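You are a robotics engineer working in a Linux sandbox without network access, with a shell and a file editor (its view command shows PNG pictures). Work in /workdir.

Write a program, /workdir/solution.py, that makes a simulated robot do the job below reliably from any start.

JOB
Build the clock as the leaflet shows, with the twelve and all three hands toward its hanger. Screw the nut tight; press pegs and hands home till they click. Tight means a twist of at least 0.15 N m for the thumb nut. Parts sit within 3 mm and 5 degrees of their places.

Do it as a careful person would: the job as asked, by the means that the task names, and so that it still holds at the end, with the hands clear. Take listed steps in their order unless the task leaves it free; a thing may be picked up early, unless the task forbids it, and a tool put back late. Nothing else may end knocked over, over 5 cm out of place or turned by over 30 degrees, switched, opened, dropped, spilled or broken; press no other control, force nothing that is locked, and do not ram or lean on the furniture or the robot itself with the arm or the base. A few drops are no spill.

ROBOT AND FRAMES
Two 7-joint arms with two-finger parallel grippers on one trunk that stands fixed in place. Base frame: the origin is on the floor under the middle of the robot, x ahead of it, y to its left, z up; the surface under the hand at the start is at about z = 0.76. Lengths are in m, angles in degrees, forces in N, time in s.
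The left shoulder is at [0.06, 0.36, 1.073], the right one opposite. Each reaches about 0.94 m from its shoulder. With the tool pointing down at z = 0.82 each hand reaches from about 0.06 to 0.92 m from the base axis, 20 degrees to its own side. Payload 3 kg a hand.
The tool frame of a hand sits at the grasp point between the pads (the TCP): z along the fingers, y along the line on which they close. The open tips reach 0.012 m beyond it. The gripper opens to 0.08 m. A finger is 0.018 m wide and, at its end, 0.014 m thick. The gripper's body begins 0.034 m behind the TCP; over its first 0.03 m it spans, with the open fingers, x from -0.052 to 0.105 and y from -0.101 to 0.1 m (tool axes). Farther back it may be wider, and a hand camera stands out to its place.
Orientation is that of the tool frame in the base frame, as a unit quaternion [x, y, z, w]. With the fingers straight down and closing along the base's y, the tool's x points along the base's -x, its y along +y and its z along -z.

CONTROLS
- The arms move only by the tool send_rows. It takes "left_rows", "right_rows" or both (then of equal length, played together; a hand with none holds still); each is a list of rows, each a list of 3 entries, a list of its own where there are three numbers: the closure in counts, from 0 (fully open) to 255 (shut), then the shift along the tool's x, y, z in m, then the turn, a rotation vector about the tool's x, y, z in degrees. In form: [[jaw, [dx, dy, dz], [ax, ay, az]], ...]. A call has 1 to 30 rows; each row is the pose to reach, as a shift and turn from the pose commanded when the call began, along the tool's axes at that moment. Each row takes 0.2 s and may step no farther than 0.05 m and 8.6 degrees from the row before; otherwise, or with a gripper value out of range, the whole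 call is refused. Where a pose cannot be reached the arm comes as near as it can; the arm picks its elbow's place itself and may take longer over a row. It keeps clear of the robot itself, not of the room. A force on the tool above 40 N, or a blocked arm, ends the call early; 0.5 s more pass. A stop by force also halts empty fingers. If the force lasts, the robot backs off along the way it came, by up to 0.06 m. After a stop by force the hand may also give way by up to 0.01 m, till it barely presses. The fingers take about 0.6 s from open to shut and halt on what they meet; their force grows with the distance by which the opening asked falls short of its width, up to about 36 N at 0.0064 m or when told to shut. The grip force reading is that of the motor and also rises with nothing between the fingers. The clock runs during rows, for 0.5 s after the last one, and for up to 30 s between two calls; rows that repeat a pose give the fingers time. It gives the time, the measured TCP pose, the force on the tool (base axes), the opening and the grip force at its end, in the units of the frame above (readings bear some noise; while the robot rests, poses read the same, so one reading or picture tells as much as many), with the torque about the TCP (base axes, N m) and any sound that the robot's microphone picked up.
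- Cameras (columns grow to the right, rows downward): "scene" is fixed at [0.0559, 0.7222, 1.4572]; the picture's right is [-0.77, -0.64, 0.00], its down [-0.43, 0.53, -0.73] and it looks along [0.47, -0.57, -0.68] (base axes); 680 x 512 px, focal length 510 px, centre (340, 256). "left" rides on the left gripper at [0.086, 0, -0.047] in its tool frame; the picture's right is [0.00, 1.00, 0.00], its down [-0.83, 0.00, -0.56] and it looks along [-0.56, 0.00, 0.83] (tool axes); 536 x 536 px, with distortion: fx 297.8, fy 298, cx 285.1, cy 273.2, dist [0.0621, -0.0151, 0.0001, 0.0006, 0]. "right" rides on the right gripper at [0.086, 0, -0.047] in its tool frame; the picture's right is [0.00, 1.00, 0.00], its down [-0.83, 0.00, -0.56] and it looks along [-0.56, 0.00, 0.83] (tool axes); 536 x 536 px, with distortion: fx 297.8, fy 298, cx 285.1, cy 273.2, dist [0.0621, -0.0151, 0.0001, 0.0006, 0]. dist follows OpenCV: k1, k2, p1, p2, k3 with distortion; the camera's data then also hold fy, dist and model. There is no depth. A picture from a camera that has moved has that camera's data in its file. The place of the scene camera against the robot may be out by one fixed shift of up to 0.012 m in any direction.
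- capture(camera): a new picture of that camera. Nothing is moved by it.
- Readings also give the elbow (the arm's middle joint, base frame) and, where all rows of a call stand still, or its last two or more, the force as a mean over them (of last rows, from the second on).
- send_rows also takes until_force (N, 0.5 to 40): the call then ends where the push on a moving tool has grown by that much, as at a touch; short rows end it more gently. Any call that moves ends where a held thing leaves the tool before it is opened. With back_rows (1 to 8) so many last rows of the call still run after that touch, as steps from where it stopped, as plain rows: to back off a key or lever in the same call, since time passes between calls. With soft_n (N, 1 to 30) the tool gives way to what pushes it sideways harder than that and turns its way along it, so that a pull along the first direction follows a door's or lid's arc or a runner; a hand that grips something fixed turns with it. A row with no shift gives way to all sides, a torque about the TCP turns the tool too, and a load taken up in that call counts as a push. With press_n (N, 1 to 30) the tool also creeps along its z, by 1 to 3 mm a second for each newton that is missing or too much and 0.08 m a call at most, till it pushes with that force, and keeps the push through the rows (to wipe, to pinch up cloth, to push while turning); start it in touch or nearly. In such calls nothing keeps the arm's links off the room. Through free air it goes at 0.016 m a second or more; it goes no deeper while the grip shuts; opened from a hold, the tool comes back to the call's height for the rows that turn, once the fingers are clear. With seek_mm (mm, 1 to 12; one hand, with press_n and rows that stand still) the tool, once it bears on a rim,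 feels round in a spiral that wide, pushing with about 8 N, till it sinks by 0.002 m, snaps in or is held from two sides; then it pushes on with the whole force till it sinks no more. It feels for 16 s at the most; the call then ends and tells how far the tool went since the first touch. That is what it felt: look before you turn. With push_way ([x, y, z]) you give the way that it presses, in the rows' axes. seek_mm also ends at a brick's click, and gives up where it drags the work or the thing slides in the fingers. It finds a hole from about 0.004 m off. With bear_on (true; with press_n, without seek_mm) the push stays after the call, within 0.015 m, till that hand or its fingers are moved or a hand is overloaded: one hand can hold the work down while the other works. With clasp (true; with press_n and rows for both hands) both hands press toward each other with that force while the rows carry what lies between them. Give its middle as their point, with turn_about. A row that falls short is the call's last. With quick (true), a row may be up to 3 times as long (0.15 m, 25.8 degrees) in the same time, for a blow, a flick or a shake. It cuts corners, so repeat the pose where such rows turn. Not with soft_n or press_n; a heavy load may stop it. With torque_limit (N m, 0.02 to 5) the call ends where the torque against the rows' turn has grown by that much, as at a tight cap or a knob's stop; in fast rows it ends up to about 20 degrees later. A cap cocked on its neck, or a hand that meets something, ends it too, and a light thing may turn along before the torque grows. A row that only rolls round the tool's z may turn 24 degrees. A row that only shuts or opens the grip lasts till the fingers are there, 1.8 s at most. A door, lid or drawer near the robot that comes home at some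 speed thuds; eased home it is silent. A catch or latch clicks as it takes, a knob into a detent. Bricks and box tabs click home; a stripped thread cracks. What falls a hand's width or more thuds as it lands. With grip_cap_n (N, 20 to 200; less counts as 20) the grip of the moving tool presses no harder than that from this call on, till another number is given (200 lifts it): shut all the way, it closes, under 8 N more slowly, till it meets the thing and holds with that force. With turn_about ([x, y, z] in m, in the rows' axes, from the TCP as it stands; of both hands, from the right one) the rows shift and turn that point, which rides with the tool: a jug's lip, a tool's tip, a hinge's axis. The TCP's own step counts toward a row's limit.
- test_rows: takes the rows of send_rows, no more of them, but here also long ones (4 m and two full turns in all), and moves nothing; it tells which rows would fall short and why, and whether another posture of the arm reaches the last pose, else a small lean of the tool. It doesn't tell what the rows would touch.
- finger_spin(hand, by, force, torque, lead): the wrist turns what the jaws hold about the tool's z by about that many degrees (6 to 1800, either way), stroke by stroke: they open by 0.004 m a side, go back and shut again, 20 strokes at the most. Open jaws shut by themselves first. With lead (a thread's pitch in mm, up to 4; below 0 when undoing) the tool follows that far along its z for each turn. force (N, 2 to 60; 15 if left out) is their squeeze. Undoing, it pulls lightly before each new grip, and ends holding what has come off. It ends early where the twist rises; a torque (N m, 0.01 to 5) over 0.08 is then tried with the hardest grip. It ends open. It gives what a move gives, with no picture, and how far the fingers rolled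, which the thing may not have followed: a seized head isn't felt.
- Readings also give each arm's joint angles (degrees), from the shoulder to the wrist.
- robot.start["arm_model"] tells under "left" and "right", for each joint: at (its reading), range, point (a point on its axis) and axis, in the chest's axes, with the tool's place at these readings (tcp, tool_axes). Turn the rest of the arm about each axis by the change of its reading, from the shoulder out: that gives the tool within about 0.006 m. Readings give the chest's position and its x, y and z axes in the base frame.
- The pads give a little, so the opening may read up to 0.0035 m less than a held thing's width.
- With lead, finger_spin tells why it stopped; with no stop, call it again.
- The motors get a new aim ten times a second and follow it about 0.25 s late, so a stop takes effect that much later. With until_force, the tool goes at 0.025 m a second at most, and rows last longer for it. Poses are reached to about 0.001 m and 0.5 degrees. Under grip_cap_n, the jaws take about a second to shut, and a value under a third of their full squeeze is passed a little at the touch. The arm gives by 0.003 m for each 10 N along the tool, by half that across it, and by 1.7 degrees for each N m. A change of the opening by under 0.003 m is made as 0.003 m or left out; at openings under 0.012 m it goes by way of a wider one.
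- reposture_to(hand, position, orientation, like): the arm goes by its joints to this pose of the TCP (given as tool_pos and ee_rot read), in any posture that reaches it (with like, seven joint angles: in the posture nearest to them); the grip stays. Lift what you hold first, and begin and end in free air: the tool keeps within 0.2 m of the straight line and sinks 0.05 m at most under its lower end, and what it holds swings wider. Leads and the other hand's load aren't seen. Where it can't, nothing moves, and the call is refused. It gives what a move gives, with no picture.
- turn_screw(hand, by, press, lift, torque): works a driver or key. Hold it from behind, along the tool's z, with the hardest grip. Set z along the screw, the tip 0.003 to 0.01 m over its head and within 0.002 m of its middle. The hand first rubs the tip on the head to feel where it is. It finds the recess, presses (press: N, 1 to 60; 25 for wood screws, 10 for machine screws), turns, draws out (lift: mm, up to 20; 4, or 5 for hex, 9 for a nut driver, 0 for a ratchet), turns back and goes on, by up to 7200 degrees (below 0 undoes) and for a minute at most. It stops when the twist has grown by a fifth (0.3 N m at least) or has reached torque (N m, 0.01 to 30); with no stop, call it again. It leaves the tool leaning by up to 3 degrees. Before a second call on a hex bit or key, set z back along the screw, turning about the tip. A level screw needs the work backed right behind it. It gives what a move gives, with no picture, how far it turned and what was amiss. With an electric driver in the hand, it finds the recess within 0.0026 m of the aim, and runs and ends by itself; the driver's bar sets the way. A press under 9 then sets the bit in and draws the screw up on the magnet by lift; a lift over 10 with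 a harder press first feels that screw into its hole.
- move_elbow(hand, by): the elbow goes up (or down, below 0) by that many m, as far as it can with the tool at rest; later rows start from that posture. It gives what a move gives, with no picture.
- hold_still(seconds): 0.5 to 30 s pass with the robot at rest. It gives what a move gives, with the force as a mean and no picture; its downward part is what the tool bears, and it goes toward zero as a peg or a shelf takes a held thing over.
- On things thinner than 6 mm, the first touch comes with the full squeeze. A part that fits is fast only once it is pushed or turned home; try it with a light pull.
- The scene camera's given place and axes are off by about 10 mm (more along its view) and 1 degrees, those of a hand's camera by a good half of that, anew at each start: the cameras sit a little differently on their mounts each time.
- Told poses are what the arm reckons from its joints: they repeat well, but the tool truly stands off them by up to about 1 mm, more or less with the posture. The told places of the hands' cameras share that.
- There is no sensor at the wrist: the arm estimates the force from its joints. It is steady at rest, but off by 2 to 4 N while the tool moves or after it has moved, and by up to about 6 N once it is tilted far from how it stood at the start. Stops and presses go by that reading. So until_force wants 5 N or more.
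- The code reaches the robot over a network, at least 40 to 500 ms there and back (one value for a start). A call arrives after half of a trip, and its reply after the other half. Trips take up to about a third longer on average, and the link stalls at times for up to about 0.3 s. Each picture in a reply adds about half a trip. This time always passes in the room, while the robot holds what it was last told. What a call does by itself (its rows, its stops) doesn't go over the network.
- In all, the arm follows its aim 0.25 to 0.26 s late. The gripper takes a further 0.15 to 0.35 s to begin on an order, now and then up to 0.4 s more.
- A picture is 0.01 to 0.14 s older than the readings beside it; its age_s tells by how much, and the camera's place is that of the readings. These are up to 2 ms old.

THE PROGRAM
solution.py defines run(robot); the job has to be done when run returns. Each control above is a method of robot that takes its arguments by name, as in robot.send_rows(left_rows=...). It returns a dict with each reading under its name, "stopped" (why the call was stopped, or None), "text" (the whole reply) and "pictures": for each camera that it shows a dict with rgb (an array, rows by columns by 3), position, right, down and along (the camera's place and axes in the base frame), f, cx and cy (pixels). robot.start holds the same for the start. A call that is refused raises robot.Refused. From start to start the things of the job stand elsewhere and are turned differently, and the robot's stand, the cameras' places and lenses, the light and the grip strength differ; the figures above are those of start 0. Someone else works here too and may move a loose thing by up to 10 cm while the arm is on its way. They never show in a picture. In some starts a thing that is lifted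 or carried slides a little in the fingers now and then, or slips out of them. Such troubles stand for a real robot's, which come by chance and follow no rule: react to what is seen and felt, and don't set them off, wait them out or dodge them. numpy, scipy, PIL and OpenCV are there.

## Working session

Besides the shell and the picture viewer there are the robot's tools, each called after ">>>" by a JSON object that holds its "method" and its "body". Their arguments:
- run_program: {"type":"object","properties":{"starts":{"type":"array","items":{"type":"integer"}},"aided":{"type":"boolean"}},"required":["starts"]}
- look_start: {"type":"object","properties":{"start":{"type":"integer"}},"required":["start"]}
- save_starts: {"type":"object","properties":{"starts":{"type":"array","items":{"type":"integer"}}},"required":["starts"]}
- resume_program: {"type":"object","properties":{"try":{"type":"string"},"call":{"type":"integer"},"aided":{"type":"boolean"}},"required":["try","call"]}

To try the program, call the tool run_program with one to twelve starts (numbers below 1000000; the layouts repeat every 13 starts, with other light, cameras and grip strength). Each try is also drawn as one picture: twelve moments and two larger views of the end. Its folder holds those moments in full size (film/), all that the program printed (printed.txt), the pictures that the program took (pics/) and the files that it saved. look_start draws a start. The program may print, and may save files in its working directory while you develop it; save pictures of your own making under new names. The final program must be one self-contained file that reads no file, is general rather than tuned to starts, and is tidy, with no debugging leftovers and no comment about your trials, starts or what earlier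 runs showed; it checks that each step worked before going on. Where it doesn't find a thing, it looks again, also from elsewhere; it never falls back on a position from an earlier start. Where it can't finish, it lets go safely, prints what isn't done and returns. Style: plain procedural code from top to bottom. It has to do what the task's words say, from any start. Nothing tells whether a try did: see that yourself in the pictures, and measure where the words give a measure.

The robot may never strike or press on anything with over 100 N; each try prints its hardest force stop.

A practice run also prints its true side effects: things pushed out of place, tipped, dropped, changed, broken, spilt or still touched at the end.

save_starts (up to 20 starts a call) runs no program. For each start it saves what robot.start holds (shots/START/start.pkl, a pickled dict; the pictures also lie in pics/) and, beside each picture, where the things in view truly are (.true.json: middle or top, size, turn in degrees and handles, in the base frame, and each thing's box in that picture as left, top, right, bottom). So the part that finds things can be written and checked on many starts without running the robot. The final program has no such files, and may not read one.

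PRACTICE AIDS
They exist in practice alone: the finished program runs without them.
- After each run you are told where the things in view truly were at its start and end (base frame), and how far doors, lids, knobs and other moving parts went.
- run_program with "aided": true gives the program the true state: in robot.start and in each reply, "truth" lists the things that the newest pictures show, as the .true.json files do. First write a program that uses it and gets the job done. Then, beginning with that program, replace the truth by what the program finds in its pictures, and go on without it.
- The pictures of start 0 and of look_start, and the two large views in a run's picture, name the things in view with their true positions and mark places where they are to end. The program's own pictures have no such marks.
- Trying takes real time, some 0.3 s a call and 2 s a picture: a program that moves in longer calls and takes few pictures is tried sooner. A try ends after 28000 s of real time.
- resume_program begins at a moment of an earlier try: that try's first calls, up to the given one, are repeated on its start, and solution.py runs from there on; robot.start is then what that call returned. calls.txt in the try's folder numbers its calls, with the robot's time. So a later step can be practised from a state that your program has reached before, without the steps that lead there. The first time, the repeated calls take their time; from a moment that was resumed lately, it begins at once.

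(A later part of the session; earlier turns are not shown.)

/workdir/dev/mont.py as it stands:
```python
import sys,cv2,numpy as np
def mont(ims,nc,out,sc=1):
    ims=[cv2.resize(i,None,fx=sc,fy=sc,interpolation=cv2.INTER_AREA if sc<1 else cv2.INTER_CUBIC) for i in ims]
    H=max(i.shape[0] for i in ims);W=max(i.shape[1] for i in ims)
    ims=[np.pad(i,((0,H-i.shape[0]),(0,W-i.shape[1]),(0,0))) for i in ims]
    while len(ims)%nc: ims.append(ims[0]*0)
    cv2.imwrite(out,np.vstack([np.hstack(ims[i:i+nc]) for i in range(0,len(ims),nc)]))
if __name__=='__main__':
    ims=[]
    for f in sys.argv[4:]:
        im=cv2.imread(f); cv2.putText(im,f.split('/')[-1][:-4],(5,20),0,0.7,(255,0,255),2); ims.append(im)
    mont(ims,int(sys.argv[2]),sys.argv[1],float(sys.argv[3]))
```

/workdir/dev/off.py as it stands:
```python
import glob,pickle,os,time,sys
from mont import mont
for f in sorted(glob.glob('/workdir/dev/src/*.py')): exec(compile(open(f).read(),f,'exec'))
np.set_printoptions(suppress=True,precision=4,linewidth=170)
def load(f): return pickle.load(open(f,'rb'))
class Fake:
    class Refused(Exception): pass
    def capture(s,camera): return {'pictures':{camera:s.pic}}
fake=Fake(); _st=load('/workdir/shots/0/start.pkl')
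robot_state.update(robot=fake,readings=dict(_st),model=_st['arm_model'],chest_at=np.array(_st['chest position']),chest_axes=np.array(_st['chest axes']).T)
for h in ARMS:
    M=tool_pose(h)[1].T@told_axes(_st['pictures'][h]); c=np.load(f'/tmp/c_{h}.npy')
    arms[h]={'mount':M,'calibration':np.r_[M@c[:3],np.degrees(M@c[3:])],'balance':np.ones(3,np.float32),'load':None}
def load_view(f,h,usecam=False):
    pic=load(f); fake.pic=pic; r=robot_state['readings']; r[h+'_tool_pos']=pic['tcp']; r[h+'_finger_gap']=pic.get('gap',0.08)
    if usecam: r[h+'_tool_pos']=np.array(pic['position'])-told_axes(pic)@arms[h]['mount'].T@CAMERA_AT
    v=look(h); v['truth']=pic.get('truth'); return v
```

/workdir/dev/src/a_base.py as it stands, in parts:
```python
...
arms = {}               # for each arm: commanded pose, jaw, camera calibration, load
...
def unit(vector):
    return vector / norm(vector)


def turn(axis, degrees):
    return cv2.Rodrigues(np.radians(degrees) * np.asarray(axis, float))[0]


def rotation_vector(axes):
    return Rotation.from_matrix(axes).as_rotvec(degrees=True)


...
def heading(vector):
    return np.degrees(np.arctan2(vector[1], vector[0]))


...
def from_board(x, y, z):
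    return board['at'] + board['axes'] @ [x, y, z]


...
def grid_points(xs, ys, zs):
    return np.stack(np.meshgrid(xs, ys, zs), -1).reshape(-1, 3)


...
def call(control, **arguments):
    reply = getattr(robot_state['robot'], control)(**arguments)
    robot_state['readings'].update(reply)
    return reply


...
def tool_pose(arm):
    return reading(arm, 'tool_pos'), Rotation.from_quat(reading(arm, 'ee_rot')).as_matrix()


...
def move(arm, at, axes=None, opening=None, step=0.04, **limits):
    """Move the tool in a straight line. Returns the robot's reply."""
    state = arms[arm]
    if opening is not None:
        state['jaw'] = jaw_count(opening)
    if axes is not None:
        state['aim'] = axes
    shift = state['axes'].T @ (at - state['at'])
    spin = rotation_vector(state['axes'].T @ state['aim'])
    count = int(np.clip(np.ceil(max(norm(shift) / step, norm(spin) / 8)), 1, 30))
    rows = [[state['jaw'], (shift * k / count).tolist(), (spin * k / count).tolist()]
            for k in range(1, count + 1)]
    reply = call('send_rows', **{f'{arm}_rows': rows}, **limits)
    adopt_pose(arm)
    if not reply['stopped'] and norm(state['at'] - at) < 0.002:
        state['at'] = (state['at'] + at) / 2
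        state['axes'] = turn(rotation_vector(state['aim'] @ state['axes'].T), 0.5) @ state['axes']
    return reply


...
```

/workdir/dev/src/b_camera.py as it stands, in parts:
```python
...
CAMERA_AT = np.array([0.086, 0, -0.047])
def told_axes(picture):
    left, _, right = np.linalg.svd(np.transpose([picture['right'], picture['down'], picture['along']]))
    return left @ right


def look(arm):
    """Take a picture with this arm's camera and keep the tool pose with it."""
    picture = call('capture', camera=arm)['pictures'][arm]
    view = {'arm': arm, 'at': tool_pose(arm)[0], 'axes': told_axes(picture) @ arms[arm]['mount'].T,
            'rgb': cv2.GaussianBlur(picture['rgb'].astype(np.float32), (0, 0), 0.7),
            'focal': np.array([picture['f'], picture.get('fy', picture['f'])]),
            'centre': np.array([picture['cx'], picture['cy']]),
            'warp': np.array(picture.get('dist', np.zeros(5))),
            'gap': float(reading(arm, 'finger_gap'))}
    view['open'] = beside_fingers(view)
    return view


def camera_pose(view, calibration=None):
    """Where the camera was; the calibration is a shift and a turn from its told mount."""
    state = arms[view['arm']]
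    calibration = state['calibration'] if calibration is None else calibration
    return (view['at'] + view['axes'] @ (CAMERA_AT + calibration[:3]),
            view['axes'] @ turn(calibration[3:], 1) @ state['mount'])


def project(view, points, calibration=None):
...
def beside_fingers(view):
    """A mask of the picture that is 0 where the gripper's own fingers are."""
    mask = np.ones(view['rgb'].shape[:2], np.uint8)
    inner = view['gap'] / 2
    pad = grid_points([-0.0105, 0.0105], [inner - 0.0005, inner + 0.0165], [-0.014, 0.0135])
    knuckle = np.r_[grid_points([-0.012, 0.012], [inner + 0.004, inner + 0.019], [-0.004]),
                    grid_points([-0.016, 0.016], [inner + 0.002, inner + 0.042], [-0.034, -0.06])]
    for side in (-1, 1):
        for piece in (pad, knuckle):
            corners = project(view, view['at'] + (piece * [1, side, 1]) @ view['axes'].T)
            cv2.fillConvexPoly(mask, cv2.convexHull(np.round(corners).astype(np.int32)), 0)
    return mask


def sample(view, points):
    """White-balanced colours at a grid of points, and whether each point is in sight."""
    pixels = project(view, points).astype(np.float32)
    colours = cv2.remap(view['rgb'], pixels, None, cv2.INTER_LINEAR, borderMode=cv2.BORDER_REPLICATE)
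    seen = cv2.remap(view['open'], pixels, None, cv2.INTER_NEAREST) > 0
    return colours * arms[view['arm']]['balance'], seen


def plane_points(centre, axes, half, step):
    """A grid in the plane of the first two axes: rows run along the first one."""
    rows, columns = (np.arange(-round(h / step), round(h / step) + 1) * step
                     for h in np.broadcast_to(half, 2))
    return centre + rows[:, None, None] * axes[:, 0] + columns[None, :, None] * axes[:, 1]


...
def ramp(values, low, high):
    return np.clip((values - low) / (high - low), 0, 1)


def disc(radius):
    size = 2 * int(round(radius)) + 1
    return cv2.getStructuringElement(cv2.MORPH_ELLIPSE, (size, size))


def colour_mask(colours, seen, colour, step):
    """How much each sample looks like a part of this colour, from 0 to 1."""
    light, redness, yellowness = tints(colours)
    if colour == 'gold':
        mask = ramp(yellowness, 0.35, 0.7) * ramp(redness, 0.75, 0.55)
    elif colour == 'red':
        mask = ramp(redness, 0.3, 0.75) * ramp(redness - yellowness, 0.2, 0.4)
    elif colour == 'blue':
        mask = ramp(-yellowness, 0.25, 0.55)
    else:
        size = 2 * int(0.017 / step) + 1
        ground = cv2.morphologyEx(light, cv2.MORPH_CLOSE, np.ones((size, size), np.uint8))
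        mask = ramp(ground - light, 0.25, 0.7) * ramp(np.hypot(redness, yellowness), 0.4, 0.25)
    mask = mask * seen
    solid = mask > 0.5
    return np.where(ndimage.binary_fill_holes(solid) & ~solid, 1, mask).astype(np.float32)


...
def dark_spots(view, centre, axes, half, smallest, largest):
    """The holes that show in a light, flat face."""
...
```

View /tmp/m.png

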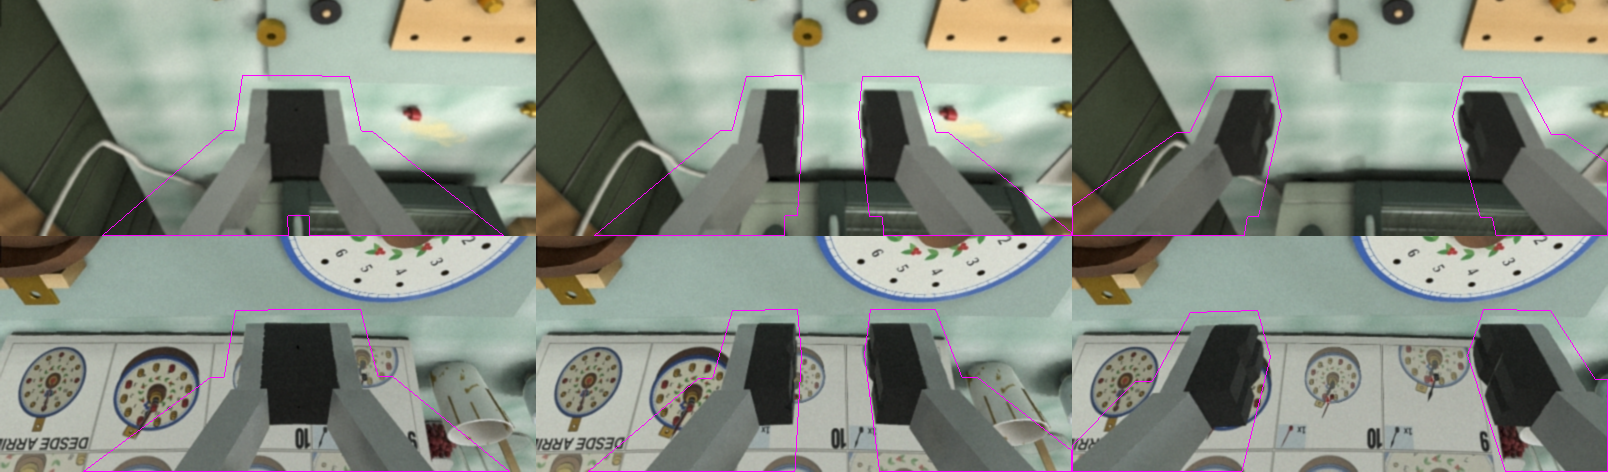

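```bash
cd /workdir/dev/src; python - <<'E'
s=open('b_camera.py').read()
s=s.replace("grid_points([-0.0105, 0.0105], [inner - 0.0005, inner + 0.0165], [-0.014, 0.0135])","grid_points([-0.0095, 0.0095], [inner, inner + 0.016], [-0.014, 0.012])")
s=s.replace("[inner + 0.002, inner + 0.042]","[inner + 0.002, inner + 0.034]")
open('b_camera.py','w').write(s)
E
cat > c_shapes.py <<'E'


# ---------------------------------------------------------------- outlines of the parts

def lathe(*profile):
    """A convex body of revolution about z, from (radius, height) pairs in millimetres."""
    around = np.linspace(0, 2 * np.pi, 20, endpoint=False)
    return np.concatenate([np.c_[r * np.cos(around), r * np.sin(around), np.full(20, z)]
                           for r, z in profile]) / 1000


def blade(height, *profile):
    """A flat, convex strip along x, from (distance, half width) pairs in millimetres."""
    return np.array([[x, side * half, height + rise] for x, half in profile
                     for side in (-1, 1) for rise in (0, 1)]) / 1000


# Each part's frame lies in the middle of its head or hub: z is up on the clock, x along a blade.
PEG_HEAD = lathe((7, -6), (7, 3), (4.5, 6))
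PEG = [PEG_HEAD, lathe((3, -6), (3, -12), (2, -13))]
HUB = lathe((7.5, -4.5), (7.5, 4.5))
KINDS = {
    'rubber washer': {'colour': 'black', 'width': 0.026, 'height': 0.003,
                      'shape': [lathe((13, -1.5), (13, 1.5))]},
    'brass washer': {'colour': 'gold', 'width': 0.024, 'height': 0.002,
                     'shape': [lathe((12, -1), (12, 1))]},
    'nut': {'colour': 'gold', 'width': 0.027, 'height': 0.009,
            'shape': [lathe((13.5, -4.5), (13.5, 4.5))]},
    'red peg': {'colour': 'red', 'width': 0.014, 'height': 0.012, 'shape': PEG},
    'gold peg': {'colour': 'gold', 'width': 0.014, 'height': 0.012, 'shape': PEG},
    'hour hand': {'colour': 'black', 'width': 0.015, 'height': 0.009,
                  'shape': [HUB, blade(-4.5, (0, 2), (30, 1.8)),
                            blade(-4.5, (26, 1.5), (36, 5.5), (50, 0))]},
    'minute hand': {'colour': 'black', 'width': 0.015, 'height': 0.009,
                    'shape': [HUB, blade(-4.5, (0, 2), (50, 1.6)),
                              blade(-4.5, (45, 1.5), (58, 4), (80, 0))]},
    'second hand': {'colour': 'red', 'width': 0.013, 'height': 0.010,
                    'shape': [lathe((6.5, -5), (6.5, 3), (3, 5)), blade(-5, (0, 2), (70, 1.3), (84, 0))]},
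}


def reach_of(shape):
    return max(norm(piece, axis=1).max() for piece in shape)


def make_patch(view, centre, colour, half, step):
    """The colour mask round a point, as a small pinhole camera aimed at that point sees it."""
    eye, camera_axes = camera_pose(view)
    distance = norm(centre - eye)
    along = (centre - eye) / distance
    right = unit(np.cross(camera_axes[:, 1], along))
    down = np.cross(along, right)
    colours, seen = sample(view, plane_points(centre, np.c_[down, right], half, step))
    grain = max(distance / view['focal'][0], 0.0005)
    return {'eye': eye, 'axes': np.c_[right, down, along], 'scale': distance / step, 'step': step,
            'mask': colour_mask(colours, seen, colour, step), 'seen': seen,
            'blur': max(0.7, 0.8 * grain / step), 'weight': 0.5 * np.sqrt(step * 0.0005) / grain}


def silhouette(patch, shape, at, axes):
    """The mask that a shape in this pose would give."""
    size, fine = len(patch['mask']), 3
    canvas = np.zeros((size * fine, size * fine), np.uint8)
    for piece in shape:
        local = (piece @ axes.T + at - patch['eye']) @ patch['axes']
        pixels = local[:, :2] / local[:, 2:] * patch['scale'] * fine + (size * fine - 1) / 2
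        cv2.fillConvexPoly(canvas, cv2.convexHull(np.round(16 * pixels).astype(np.int32)), 255, shift=4)
    drawn = cv2.resize(canvas, (size, size), interpolation=cv2.INTER_AREA).astype(np.float32) / 255
    return cv2.GaussianBlur(drawn, (0, 0), patch['blur']) * patch['seen']


def mismatch(patches, shape, at, axes):
    return np.concatenate([(silhouette(patch, shape, at, axes) - patch['mask']).ravel() * patch['weight']
                           for patch in patches])


def overlap(patches, shape, at, axes):
    """How well the masks agree with a pose close to its outline, from 0 to 1."""
    both = either = 1e-9
    for patch in patches:
        drawn = silhouette(patch, shape, at, axes)
        near = cv2.dilate((drawn > 0.2).astype(np.uint8), disc(0.003 / patch['step']))
        both += np.minimum(drawn, patch['mask']).sum() * patch['weight']
        either += (np.maximum(drawn, patch['mask']) * near).sum() * patch['weight']
    return both / either if either > 1 else 0


def fit_pose(patches, shape, at, axes, slack, frame=np.eye(3), rounds=8):
    """Move a shape till it matches the patches. Returns its pose and what is left unexplained.

    `slack` tells how far it may be from the given pose: three shifts and three turns along the
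    axes of `frame`. Where it is 0 the pose is held.
    """
    slack = np.array(slack, float)
    free = np.flatnonzero(slack)
    probes = np.repeat([patches[0]['step'], np.degrees(patches[0]['step'] / reach_of(shape))], 3)

    def pose(change):
        return at + frame @ change[:3], turn(frame @ change[3:], 1) @ axes

    def residuals(change):
        return np.r_[mismatch(patches, shape, *pose(change)), change[free] / slack[free]]

    change = np.zeros(6)
    left = residuals(change)
    for _ in range(rounds):
        slopes = np.array([residuals(change + probe / 2) - residuals(change - probe / 2)
                           for probe in np.diag(probes)[free]])
        step = np.zeros(6)
        step[free] = -np.linalg.solve(slopes @ slopes.T, slopes @ left) * probes[free]
        share, tried = min(((k, residuals(change + k * step)) for k in (0.5, 1, 2.5)),
                           key=lambda option: option[1] @ option[1])
        if tried @ tried > left @ left - 0.02:
            break
        change, left = change + share * step, tried
    return (*pose(change), float(left @ left))
E
cat >> ../off.py <<'E'
def wb(v,box):
    r0,r1,c0,c1=box; m=np.median(v['rgb'][r0:r1,c0:c1].reshape(-1,3),0); arms[v['arm']]['balance']=(m[1]/m).astype(np.float32)
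def overlay(view,centre,colour,half,step,shape=None,at=None,axes=None,z=3):
    p=make_patch(view,centre,colour,half,step)
    c,_=sample(view,plane_points(centre,np.c_[p['axes'][:,1],p['axes'][:,0]],half,step))
    im=cv2.resize(np.clip(c[...,::-1],0,255).astype(np.uint8),None,fx=z,fy=z,interpolation=cv2.INTER_CUBIC)
    def cont(m,col):
        cs,_=cv2.findContours((cv2.resize(m.astype(np.float32),None,fx=z,fy=z)>0.5).astype(np.uint8),cv2.RETR_LIST,cv2.CHAIN_APPROX_NONE); cv2.drawContours(im,cs,-1,col,1)
    cont(p['mask'],(255,255,0))
    if shape is not None: cont(silhouette(p,shape,at,axes),(255,0,255))
    return im
E
cat > /tmp/z.py <<'E'
import sys; sys.path.insert(0,'/workdir/dev')
from off import *
D='runs/003_start0/'
holes=np.array([[0.044*i,0.044*(j-1.5),0] for i in (-1,0,1) for j in range(4)])
for h in ARMS:
  for usecam in (0,1):
    arms[h]['calibration']=np.zeros(6); T=np.array([0.48,-0.125,0.779,0])
    vs=[load_view(D+f'{h}_tray{i}.pkl',h,usecam) for i in range(10)]
    t0=time.time()
    for it in range(2):
        obs=[]
        P=holes@turn(Z,T[3]).T+T[:3]
        for v in vs:
            sp=np.array(dark_spots(v,T[:3],np.eye(3),(0.075,0.1),0.005,0.0085))
            d=norm(sp[:,None]-P,axis=2); ok=d.min(1)<(0.02 if it==0 else 0.003)
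            obs.append((v,project(v,sp[ok]),d.argmin(1)[ok]))
        def res(x):
            P=holes@turn(Z,x[9]).T+x[6:9]
            return np.concatenate([(project(v,P[i],x[:6])-uv).ravel() for v,uv,i in obs])
        r=least_squares(res,np.r_[arms[h]['calibration'],T],loss='soft_l1',x_scale=[.001]*3+[.1]*3+[.001]*3+[.1])
        arms[h]['calibration']=r.x[:6]; T=r.x[6:]
    print(h,usecam,[len(o[2]) for o in obs],'rms',np.sqrt(np.mean(r.fun**2)).round(3),(r.x[:3]*1000).round(2),r.x[3:6].round(2),T,round(time.time()-t0,1))
E
cd /workdir; python /tmp/z.py
```

```text
right 0 [8, 8, 8, 8, 8, 8, 8, 8, 8, 8] rms 0.529 [ 1.17 -3.68  0.95] [ 0.29  0.42 -0.7 ] [ 0.4799 -0.1246  0.7784  0.3144] 0.4
right 1 [8, 8, 8, 8, 8, 8, 8, 8, 8, 8] rms 0.247 [ 2.17 -3.26  1.84] [ 0.1   0.21 -0.23] [ 0.4791 -0.1248  0.7763 -0.2049] 0.3
left 0 [8, 8, 8, 8, 8, 8, 8, 8, 8, 8] rms 0.322 [-9.6  -2.23  9.24] [-0.29 -0.13  0.65] [ 0.4803 -0.1254  0.7784 -0.4108] 0.3
left 1 [8, 8, 8, 8, 8, 8, 8, 8, 8, 8] rms 0.23 [-9.27 -2.97  9.95] [-0.32 -0.14  0.38] [ 0.4797 -0.1253  0.7791 -0.1722] 0.3
```

```bash
cd /workdir/dev/src; python - <<'E'
s=open('b_camera.py').read()
s=s.replace('''    """Take a picture with this arm's camera and keep the tool pose with it."""
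    picture = call('capture', camera=arm)['pictures'][arm]
    view = {'arm': arm, 'at': tool_pose(arm)[0], 'axes': told_axes(picture) @ arms[arm]['mount'].T,
''','''    """Take a picture with this arm's camera. Its told place also gives the settled tool pose."""
    state = arms[arm]
    picture = call('capture', camera=arm)['pictures'][arm]
    state['axes'] = told_axes(picture) @ state['mount'].T
    state['at'] = picture['position'] - state['axes'] @ CAMERA_AT - state['offset']
    view = {'arm': arm, 'at': state['at'], 'axes': state['axes'],
''')
open('b_camera.py','w').write(s)
s=open('a_base.py').read()
s=s.replace('''        state['at'] = (state['at'] + at) / 2
        state['axes'] = turn(rotation_vector(state['aim'] @ state['axes'].T), 0.5) @ state['axes']
''','''        state['at'], state['axes'] = at, state['aim']
''').replace("norm(state['at'] - at) < 0.002:","norm(state['at'] - at) < 0.003:")
open('a_base.py','w').write(s)
s=open('../off.py').read()
s=s.replace("'load':None}","'load':None,'offset':np.array([-.0004,-.0002,-.0022]) if h=='right' else np.array([0,0,.0006])}\narms['right']['calibration']=np.r_[np.array([2.17,-3.26,1.84])/1000,.1,.21,-.23]; arms['left']['calibration']=np.r_[np.array([-9.27,-2.97,9.95])/1000,-.32,-.14,.38]\nboard.update(at=np.array([.4797,-.125,.7685]),axes=np.eye(3))")
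s=s.replace("    if usecam: r[h+'_tool_pos']=np.array(pic['position'])-told_axes(pic)@arms[h]['mount'].T@CAMERA_AT\n","").replace(",usecam=False","")
open('../off.py','w').write(s)
E
cat > /tmp/z.py <<'E'
import sys; sys.path.insert(0,'/workdir/dev')
from off import *
D='runs/003_start0/'
vs=[load_view(D+f'right_tray{i}.pkl','right') for i in range(10)]+[load_view('runs/002_start0/'+n+'.pkl','right') for n in ('r_hands','r_wash')]
c,seen=sample(vs[0],plane_points(from_board(-.09,0,0),np.eye(3),(0.02,0.08),0.002)); m=np.median(c[seen],0); arms['right']['balance']=(m[1]/m).astype(np.float32); print(m)
def rest(yaw): return turn(Z,yaw)@turn(Y,-90)
items=[('gold peg',[PEG_HEAD],[.436,-.147,.7845],np.eye(3)),('red peg',[PEG_HEAD],[.48,-.103,.7845],np.eye(3)),('gold peg',PEG,[.392,-.227,.7755],rest(201)),('red peg',PEG,[.551,-.053,.7755],None),
 ('nut',None,[.525,-.315,.773],np.eye(3)),('rubber washer',None,[.495,-.27,.779],np.eye(3)),('brass washer',None,[.435,-.27,.7785],np.eye(3)),('minute hand',None,[.311,-.1355,.773],turn(Z,-9)),('hour hand',None,[.2695,-.026,.773],turn(Z,-83))]
ims=[]
for k,sh,at,ax in items:
    K=KINDS[k]; sh=sh or K['shape']; at=np.array(at); half=reach_of(sh)+0.008
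    ps=[(v,make_patch(v,at,K['colour'],half,0.0005)) for v in vs]
    ps=sorted([p for p in ps if p[1]['seen'][len(p[1]['seen'])//2-15:len(p[1]['seen'])//2+15,len(p[1]['seen'])//2-15:len(p[1]['seen'])//2+15].all()],key=lambda p:p[1]['scale'])[:4]
    P=[p[1] for p in ps]; t0=time.time()
    if ax is None: ax=min((rest(y) for y in range(0,360,30)),key=lambda a:(mismatch(P,sh,at,a)**2).sum())
    a,x,c=fit_pose(P,sh,at,ax,[.01,.01,.01,10,10,30])
    print(k,a,x[:,2].round(2),round(heading(x[:,0])),round(c,1),round(overlap(P,sh,a,x),2),[round(p['scale']*.0005,3) for p in P],round(time.time()-t0,2))
    for v,p in ps[:2]:
        if 'hand' in k:
            if v is ps[0][0]: ims2=globals().setdefault('ims2',[]); ims2.append(overlay(v,a+x[:,0]*0.035,K['colour'],0.05,0.0005,sh,a,x,4))
        else: ims.append(overlay(v,a,K['colour'],0.02,0.0005,sh,a,x,3))
mont(ims,7,'/tmp/m.png'); mont(ims2,2,'/tmp/m2.png')
A,B=cv2.imread('/tmp/m.png'),cv2.imread('/tmp/m2.png'); W=max(A.shape[1],B.shape[1]); cv2.imwrite('/tmp/m.png',np.vstack([np.pad(i,((0,0),(0,W-i.shape[1]),(0,0))) for i in (A,B)]))
E
cd /workdir; python /tmp/z.py
```

```text
[162.9489 178.5743 164.8952]
gold peg [ 0.4355 -0.1467  0.7851] [-0.05  0.02  1.  ] -4 10.4 0.94 [np.float64(0.133), np.float64(0.142), np.float64(0.145), np.float64(0.174)] 0.01
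red peg [ 0.4798 -0.1023  0.7842] [-0.08 -0.09  0.99] -1 73.4 0.79 [np.float64(0.147), np.float64(0.16), np.float64(0.177), np.float64(0.177)] 0.02
gold peg [ 0.3918 -0.2265  0.7758] [ 0.94  0.35 -0.05] -10 55.4 0.78 [np.float64(0.196), np.float64(0.223), np.float64(0.227), np.float64(0.237)] 0.02
red peg [ 0.5513 -0.052   0.7751] [ 0.22  0.85 -0.48] 76 46.0 0.8 [np.float64(0.211), np.float64(0.214), np.float64(0.226), np.float64(0.231)] 0.06
nut [ 0.5249 -0.3153  0.7737] [ 0.12 -0.12  0.99] -1 55.3 0.86 [np.float64(0.174), np.float64(0.29), np.float64(0.298), np.float64(0.332)] 0.02
rubber washer [ 0.4941 -0.2702  0.7785] [-0.18  0.07  0.98] -14 103.6 0.86 [np.float64(0.149), np.float64(0.225), np.float64(0.23), np.float64(0.252)] 0.04
brass washer [ 0.4347 -0.2697  0.7792] [ 0.03 -0.04  1.  ] 1 52.8 0.88 [np.float64(0.118), np.float64(0.228), np.float64(0.235), np.float64(0.239)] 0.01
minute hand [ 0.3103 -0.1347  0.7733] [0.   0.05 1.  ] -9 1512.8 0.82 [np.float64(0.154), np.float64(0.231), np.float64(0.275), np.float64(0.304)] 0.34
hour hand [ 0.2689 -0.0257  0.7731] [0.01 0.03 1.  ] -83 978.1 0.75 [np.float64(0.155), np.float64(0.342)] 0.06
```

View /tmp/m.png

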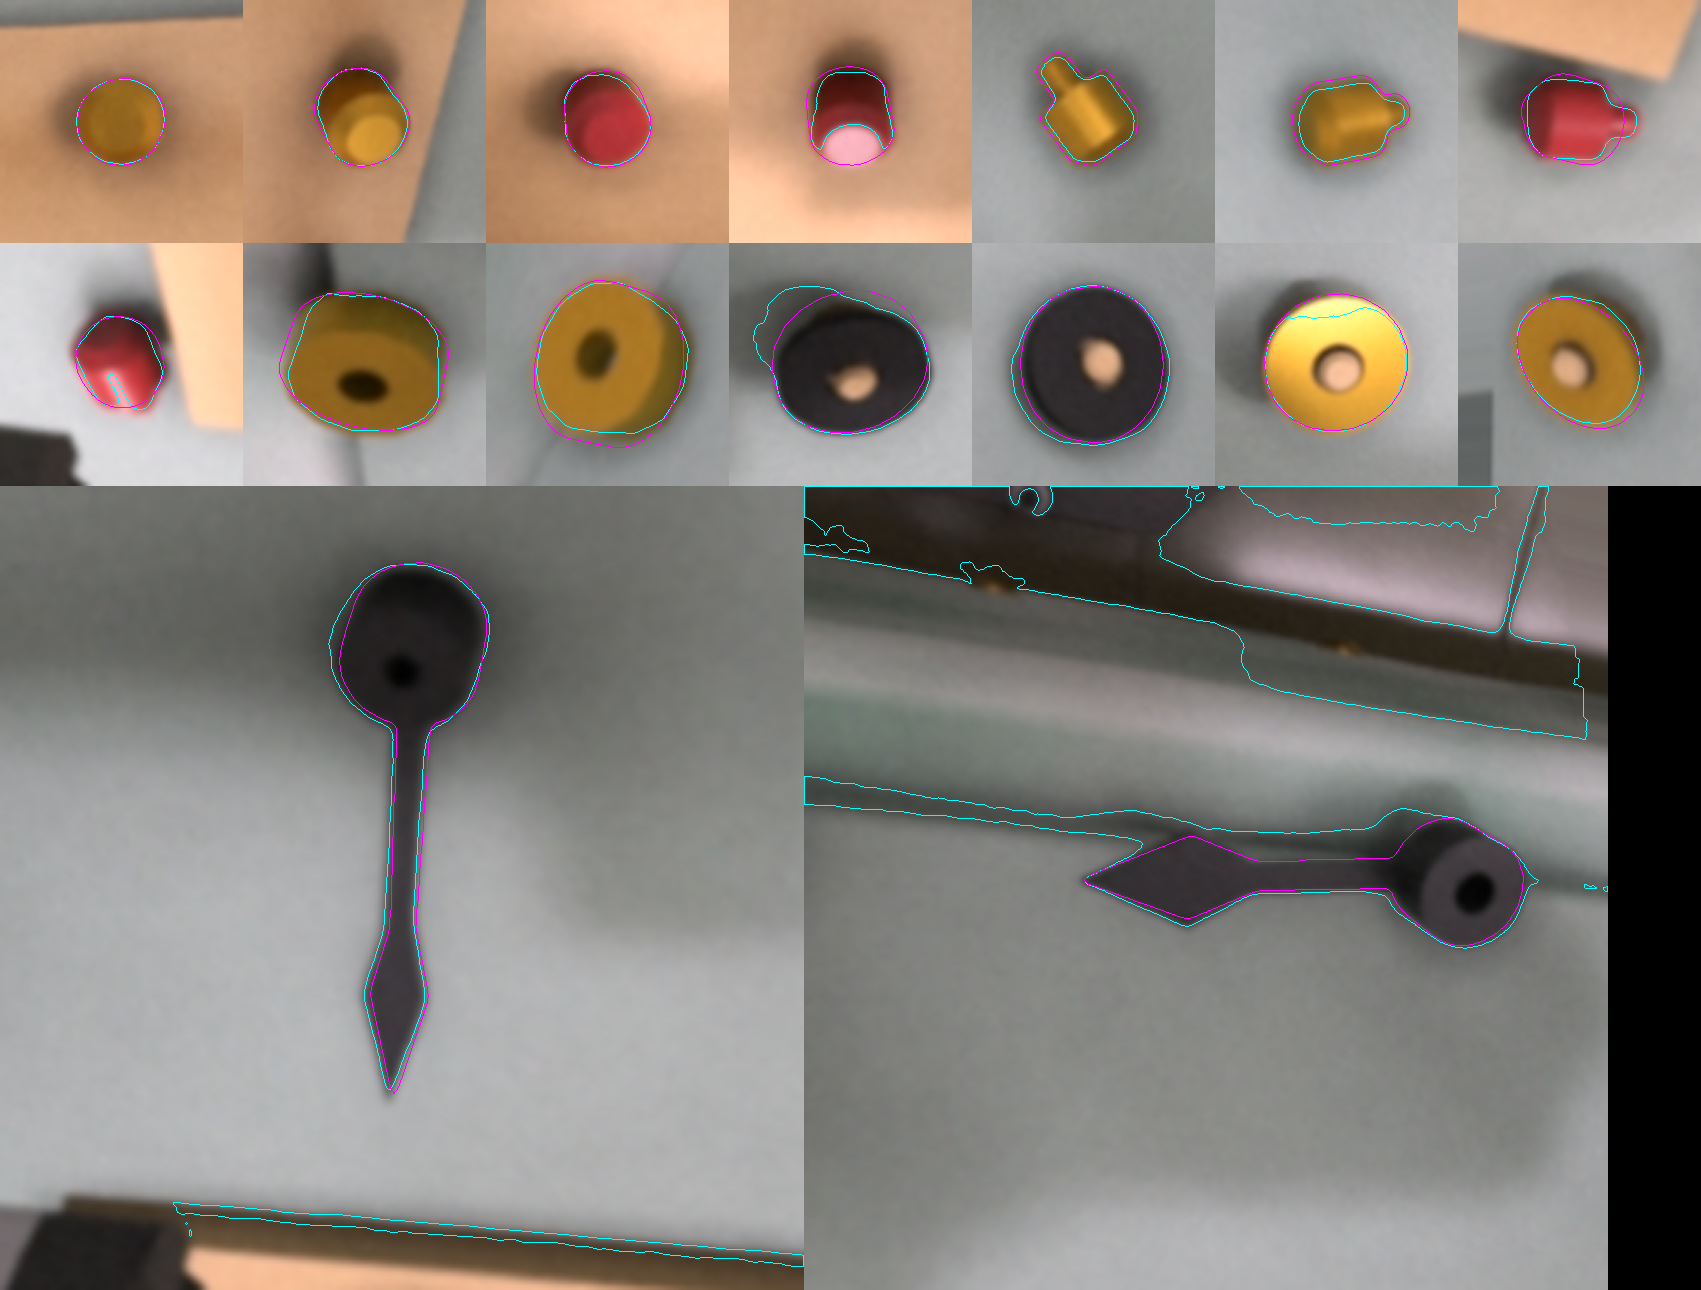

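```bash
cd /workdir/dev/src; python - <<'E'
s=open('b_camera.py').read()
a=s.index("    if colour == 'gold':\n        mask"); b=s.index("    mask = mask * seen")
s=s[:a]+'''    if colour == 'gold':
        mask = ramp(yellowness - np.abs(redness), 0.1, 0.42)
    elif colour == 'red':
        mask = ramp(redness - 1.5 * np.abs(yellowness), 0.17, 0.5)
    elif colour == 'blue':
        mask = ramp(-yellowness, 0.25, 0.55)
    else:
        # Shadows are dark too, but they keep the mat's green.
        size = 2 * int(0.017 / step) + 1
        shade = cv2.morphologyEx(light, cv2.MORPH_CLOSE, np.ones((size, size), np.uint8)) - light
        not_green = cv2.GaussianBlur(np.clip(redness - yellowness, -0.1, 0.15), (0, 0), 1)
        mask = (ramp(shade * (1 + 4 * not_green), 0.5, 1) * ramp(redness + yellowness, 0.4, 0.25))
'''+s[b:]
open('b_camera.py','w').write(s)
E
cat > /tmp/z.py <<'E'
import sys; sys.path.insert(0,'/workdir/dev')
from off import *
Wp={0:(0.495,-0.27),2:(0.645,-0.32),4:(0.495,-0.37),10:(0.595,-0.32),12:(0.545,-0.37)}
ims=[]
for s in range(1,13):
    W=Wp.get(s,(0.645,-0.27)); board['at']=np.array([W[0]-.015,W[1]+.145,.769]); arms['right']['calibration']=np.zeros(6); arms['right']['balance']=np.ones(3,np.float32)
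    v=load_view(f'runs/004_start{s}/R2.pkl','right')
    c,seen=sample(v,plane_points(from_board(-.13,0,0),np.eye(3),(0.05,0.1),0.002)); m=np.median(c[seen],0); arms['right']['balance']=(m[1]/m).astype(np.float32)
    pts=plane_points(from_board(-.14,0.01,0.004),np.eye(3),(0.1,0.14),0.0007); c,seen=sample(v,pts)
    im=np.clip(c[...,::-1],0,255).astype(np.uint8).copy()
    for col,bgr in (('black',(0,255,0)),('gold',(255,0,0)),('red',(255,255,0))):
        m=colour_mask(c,seen,col,0.0007); cs,_=cv2.findContours((m>0.5).astype(np.uint8),cv2.RETR_LIST,cv2.CHAIN_APPROX_NONE); cv2.drawContours(im,cs,-1,bgr,1)
    ims.append(im)
mont(ims,4,'/tmp/m.png',1.2)
E
cd /workdir; python /tmp/z.py
```

```text
(no output)
```

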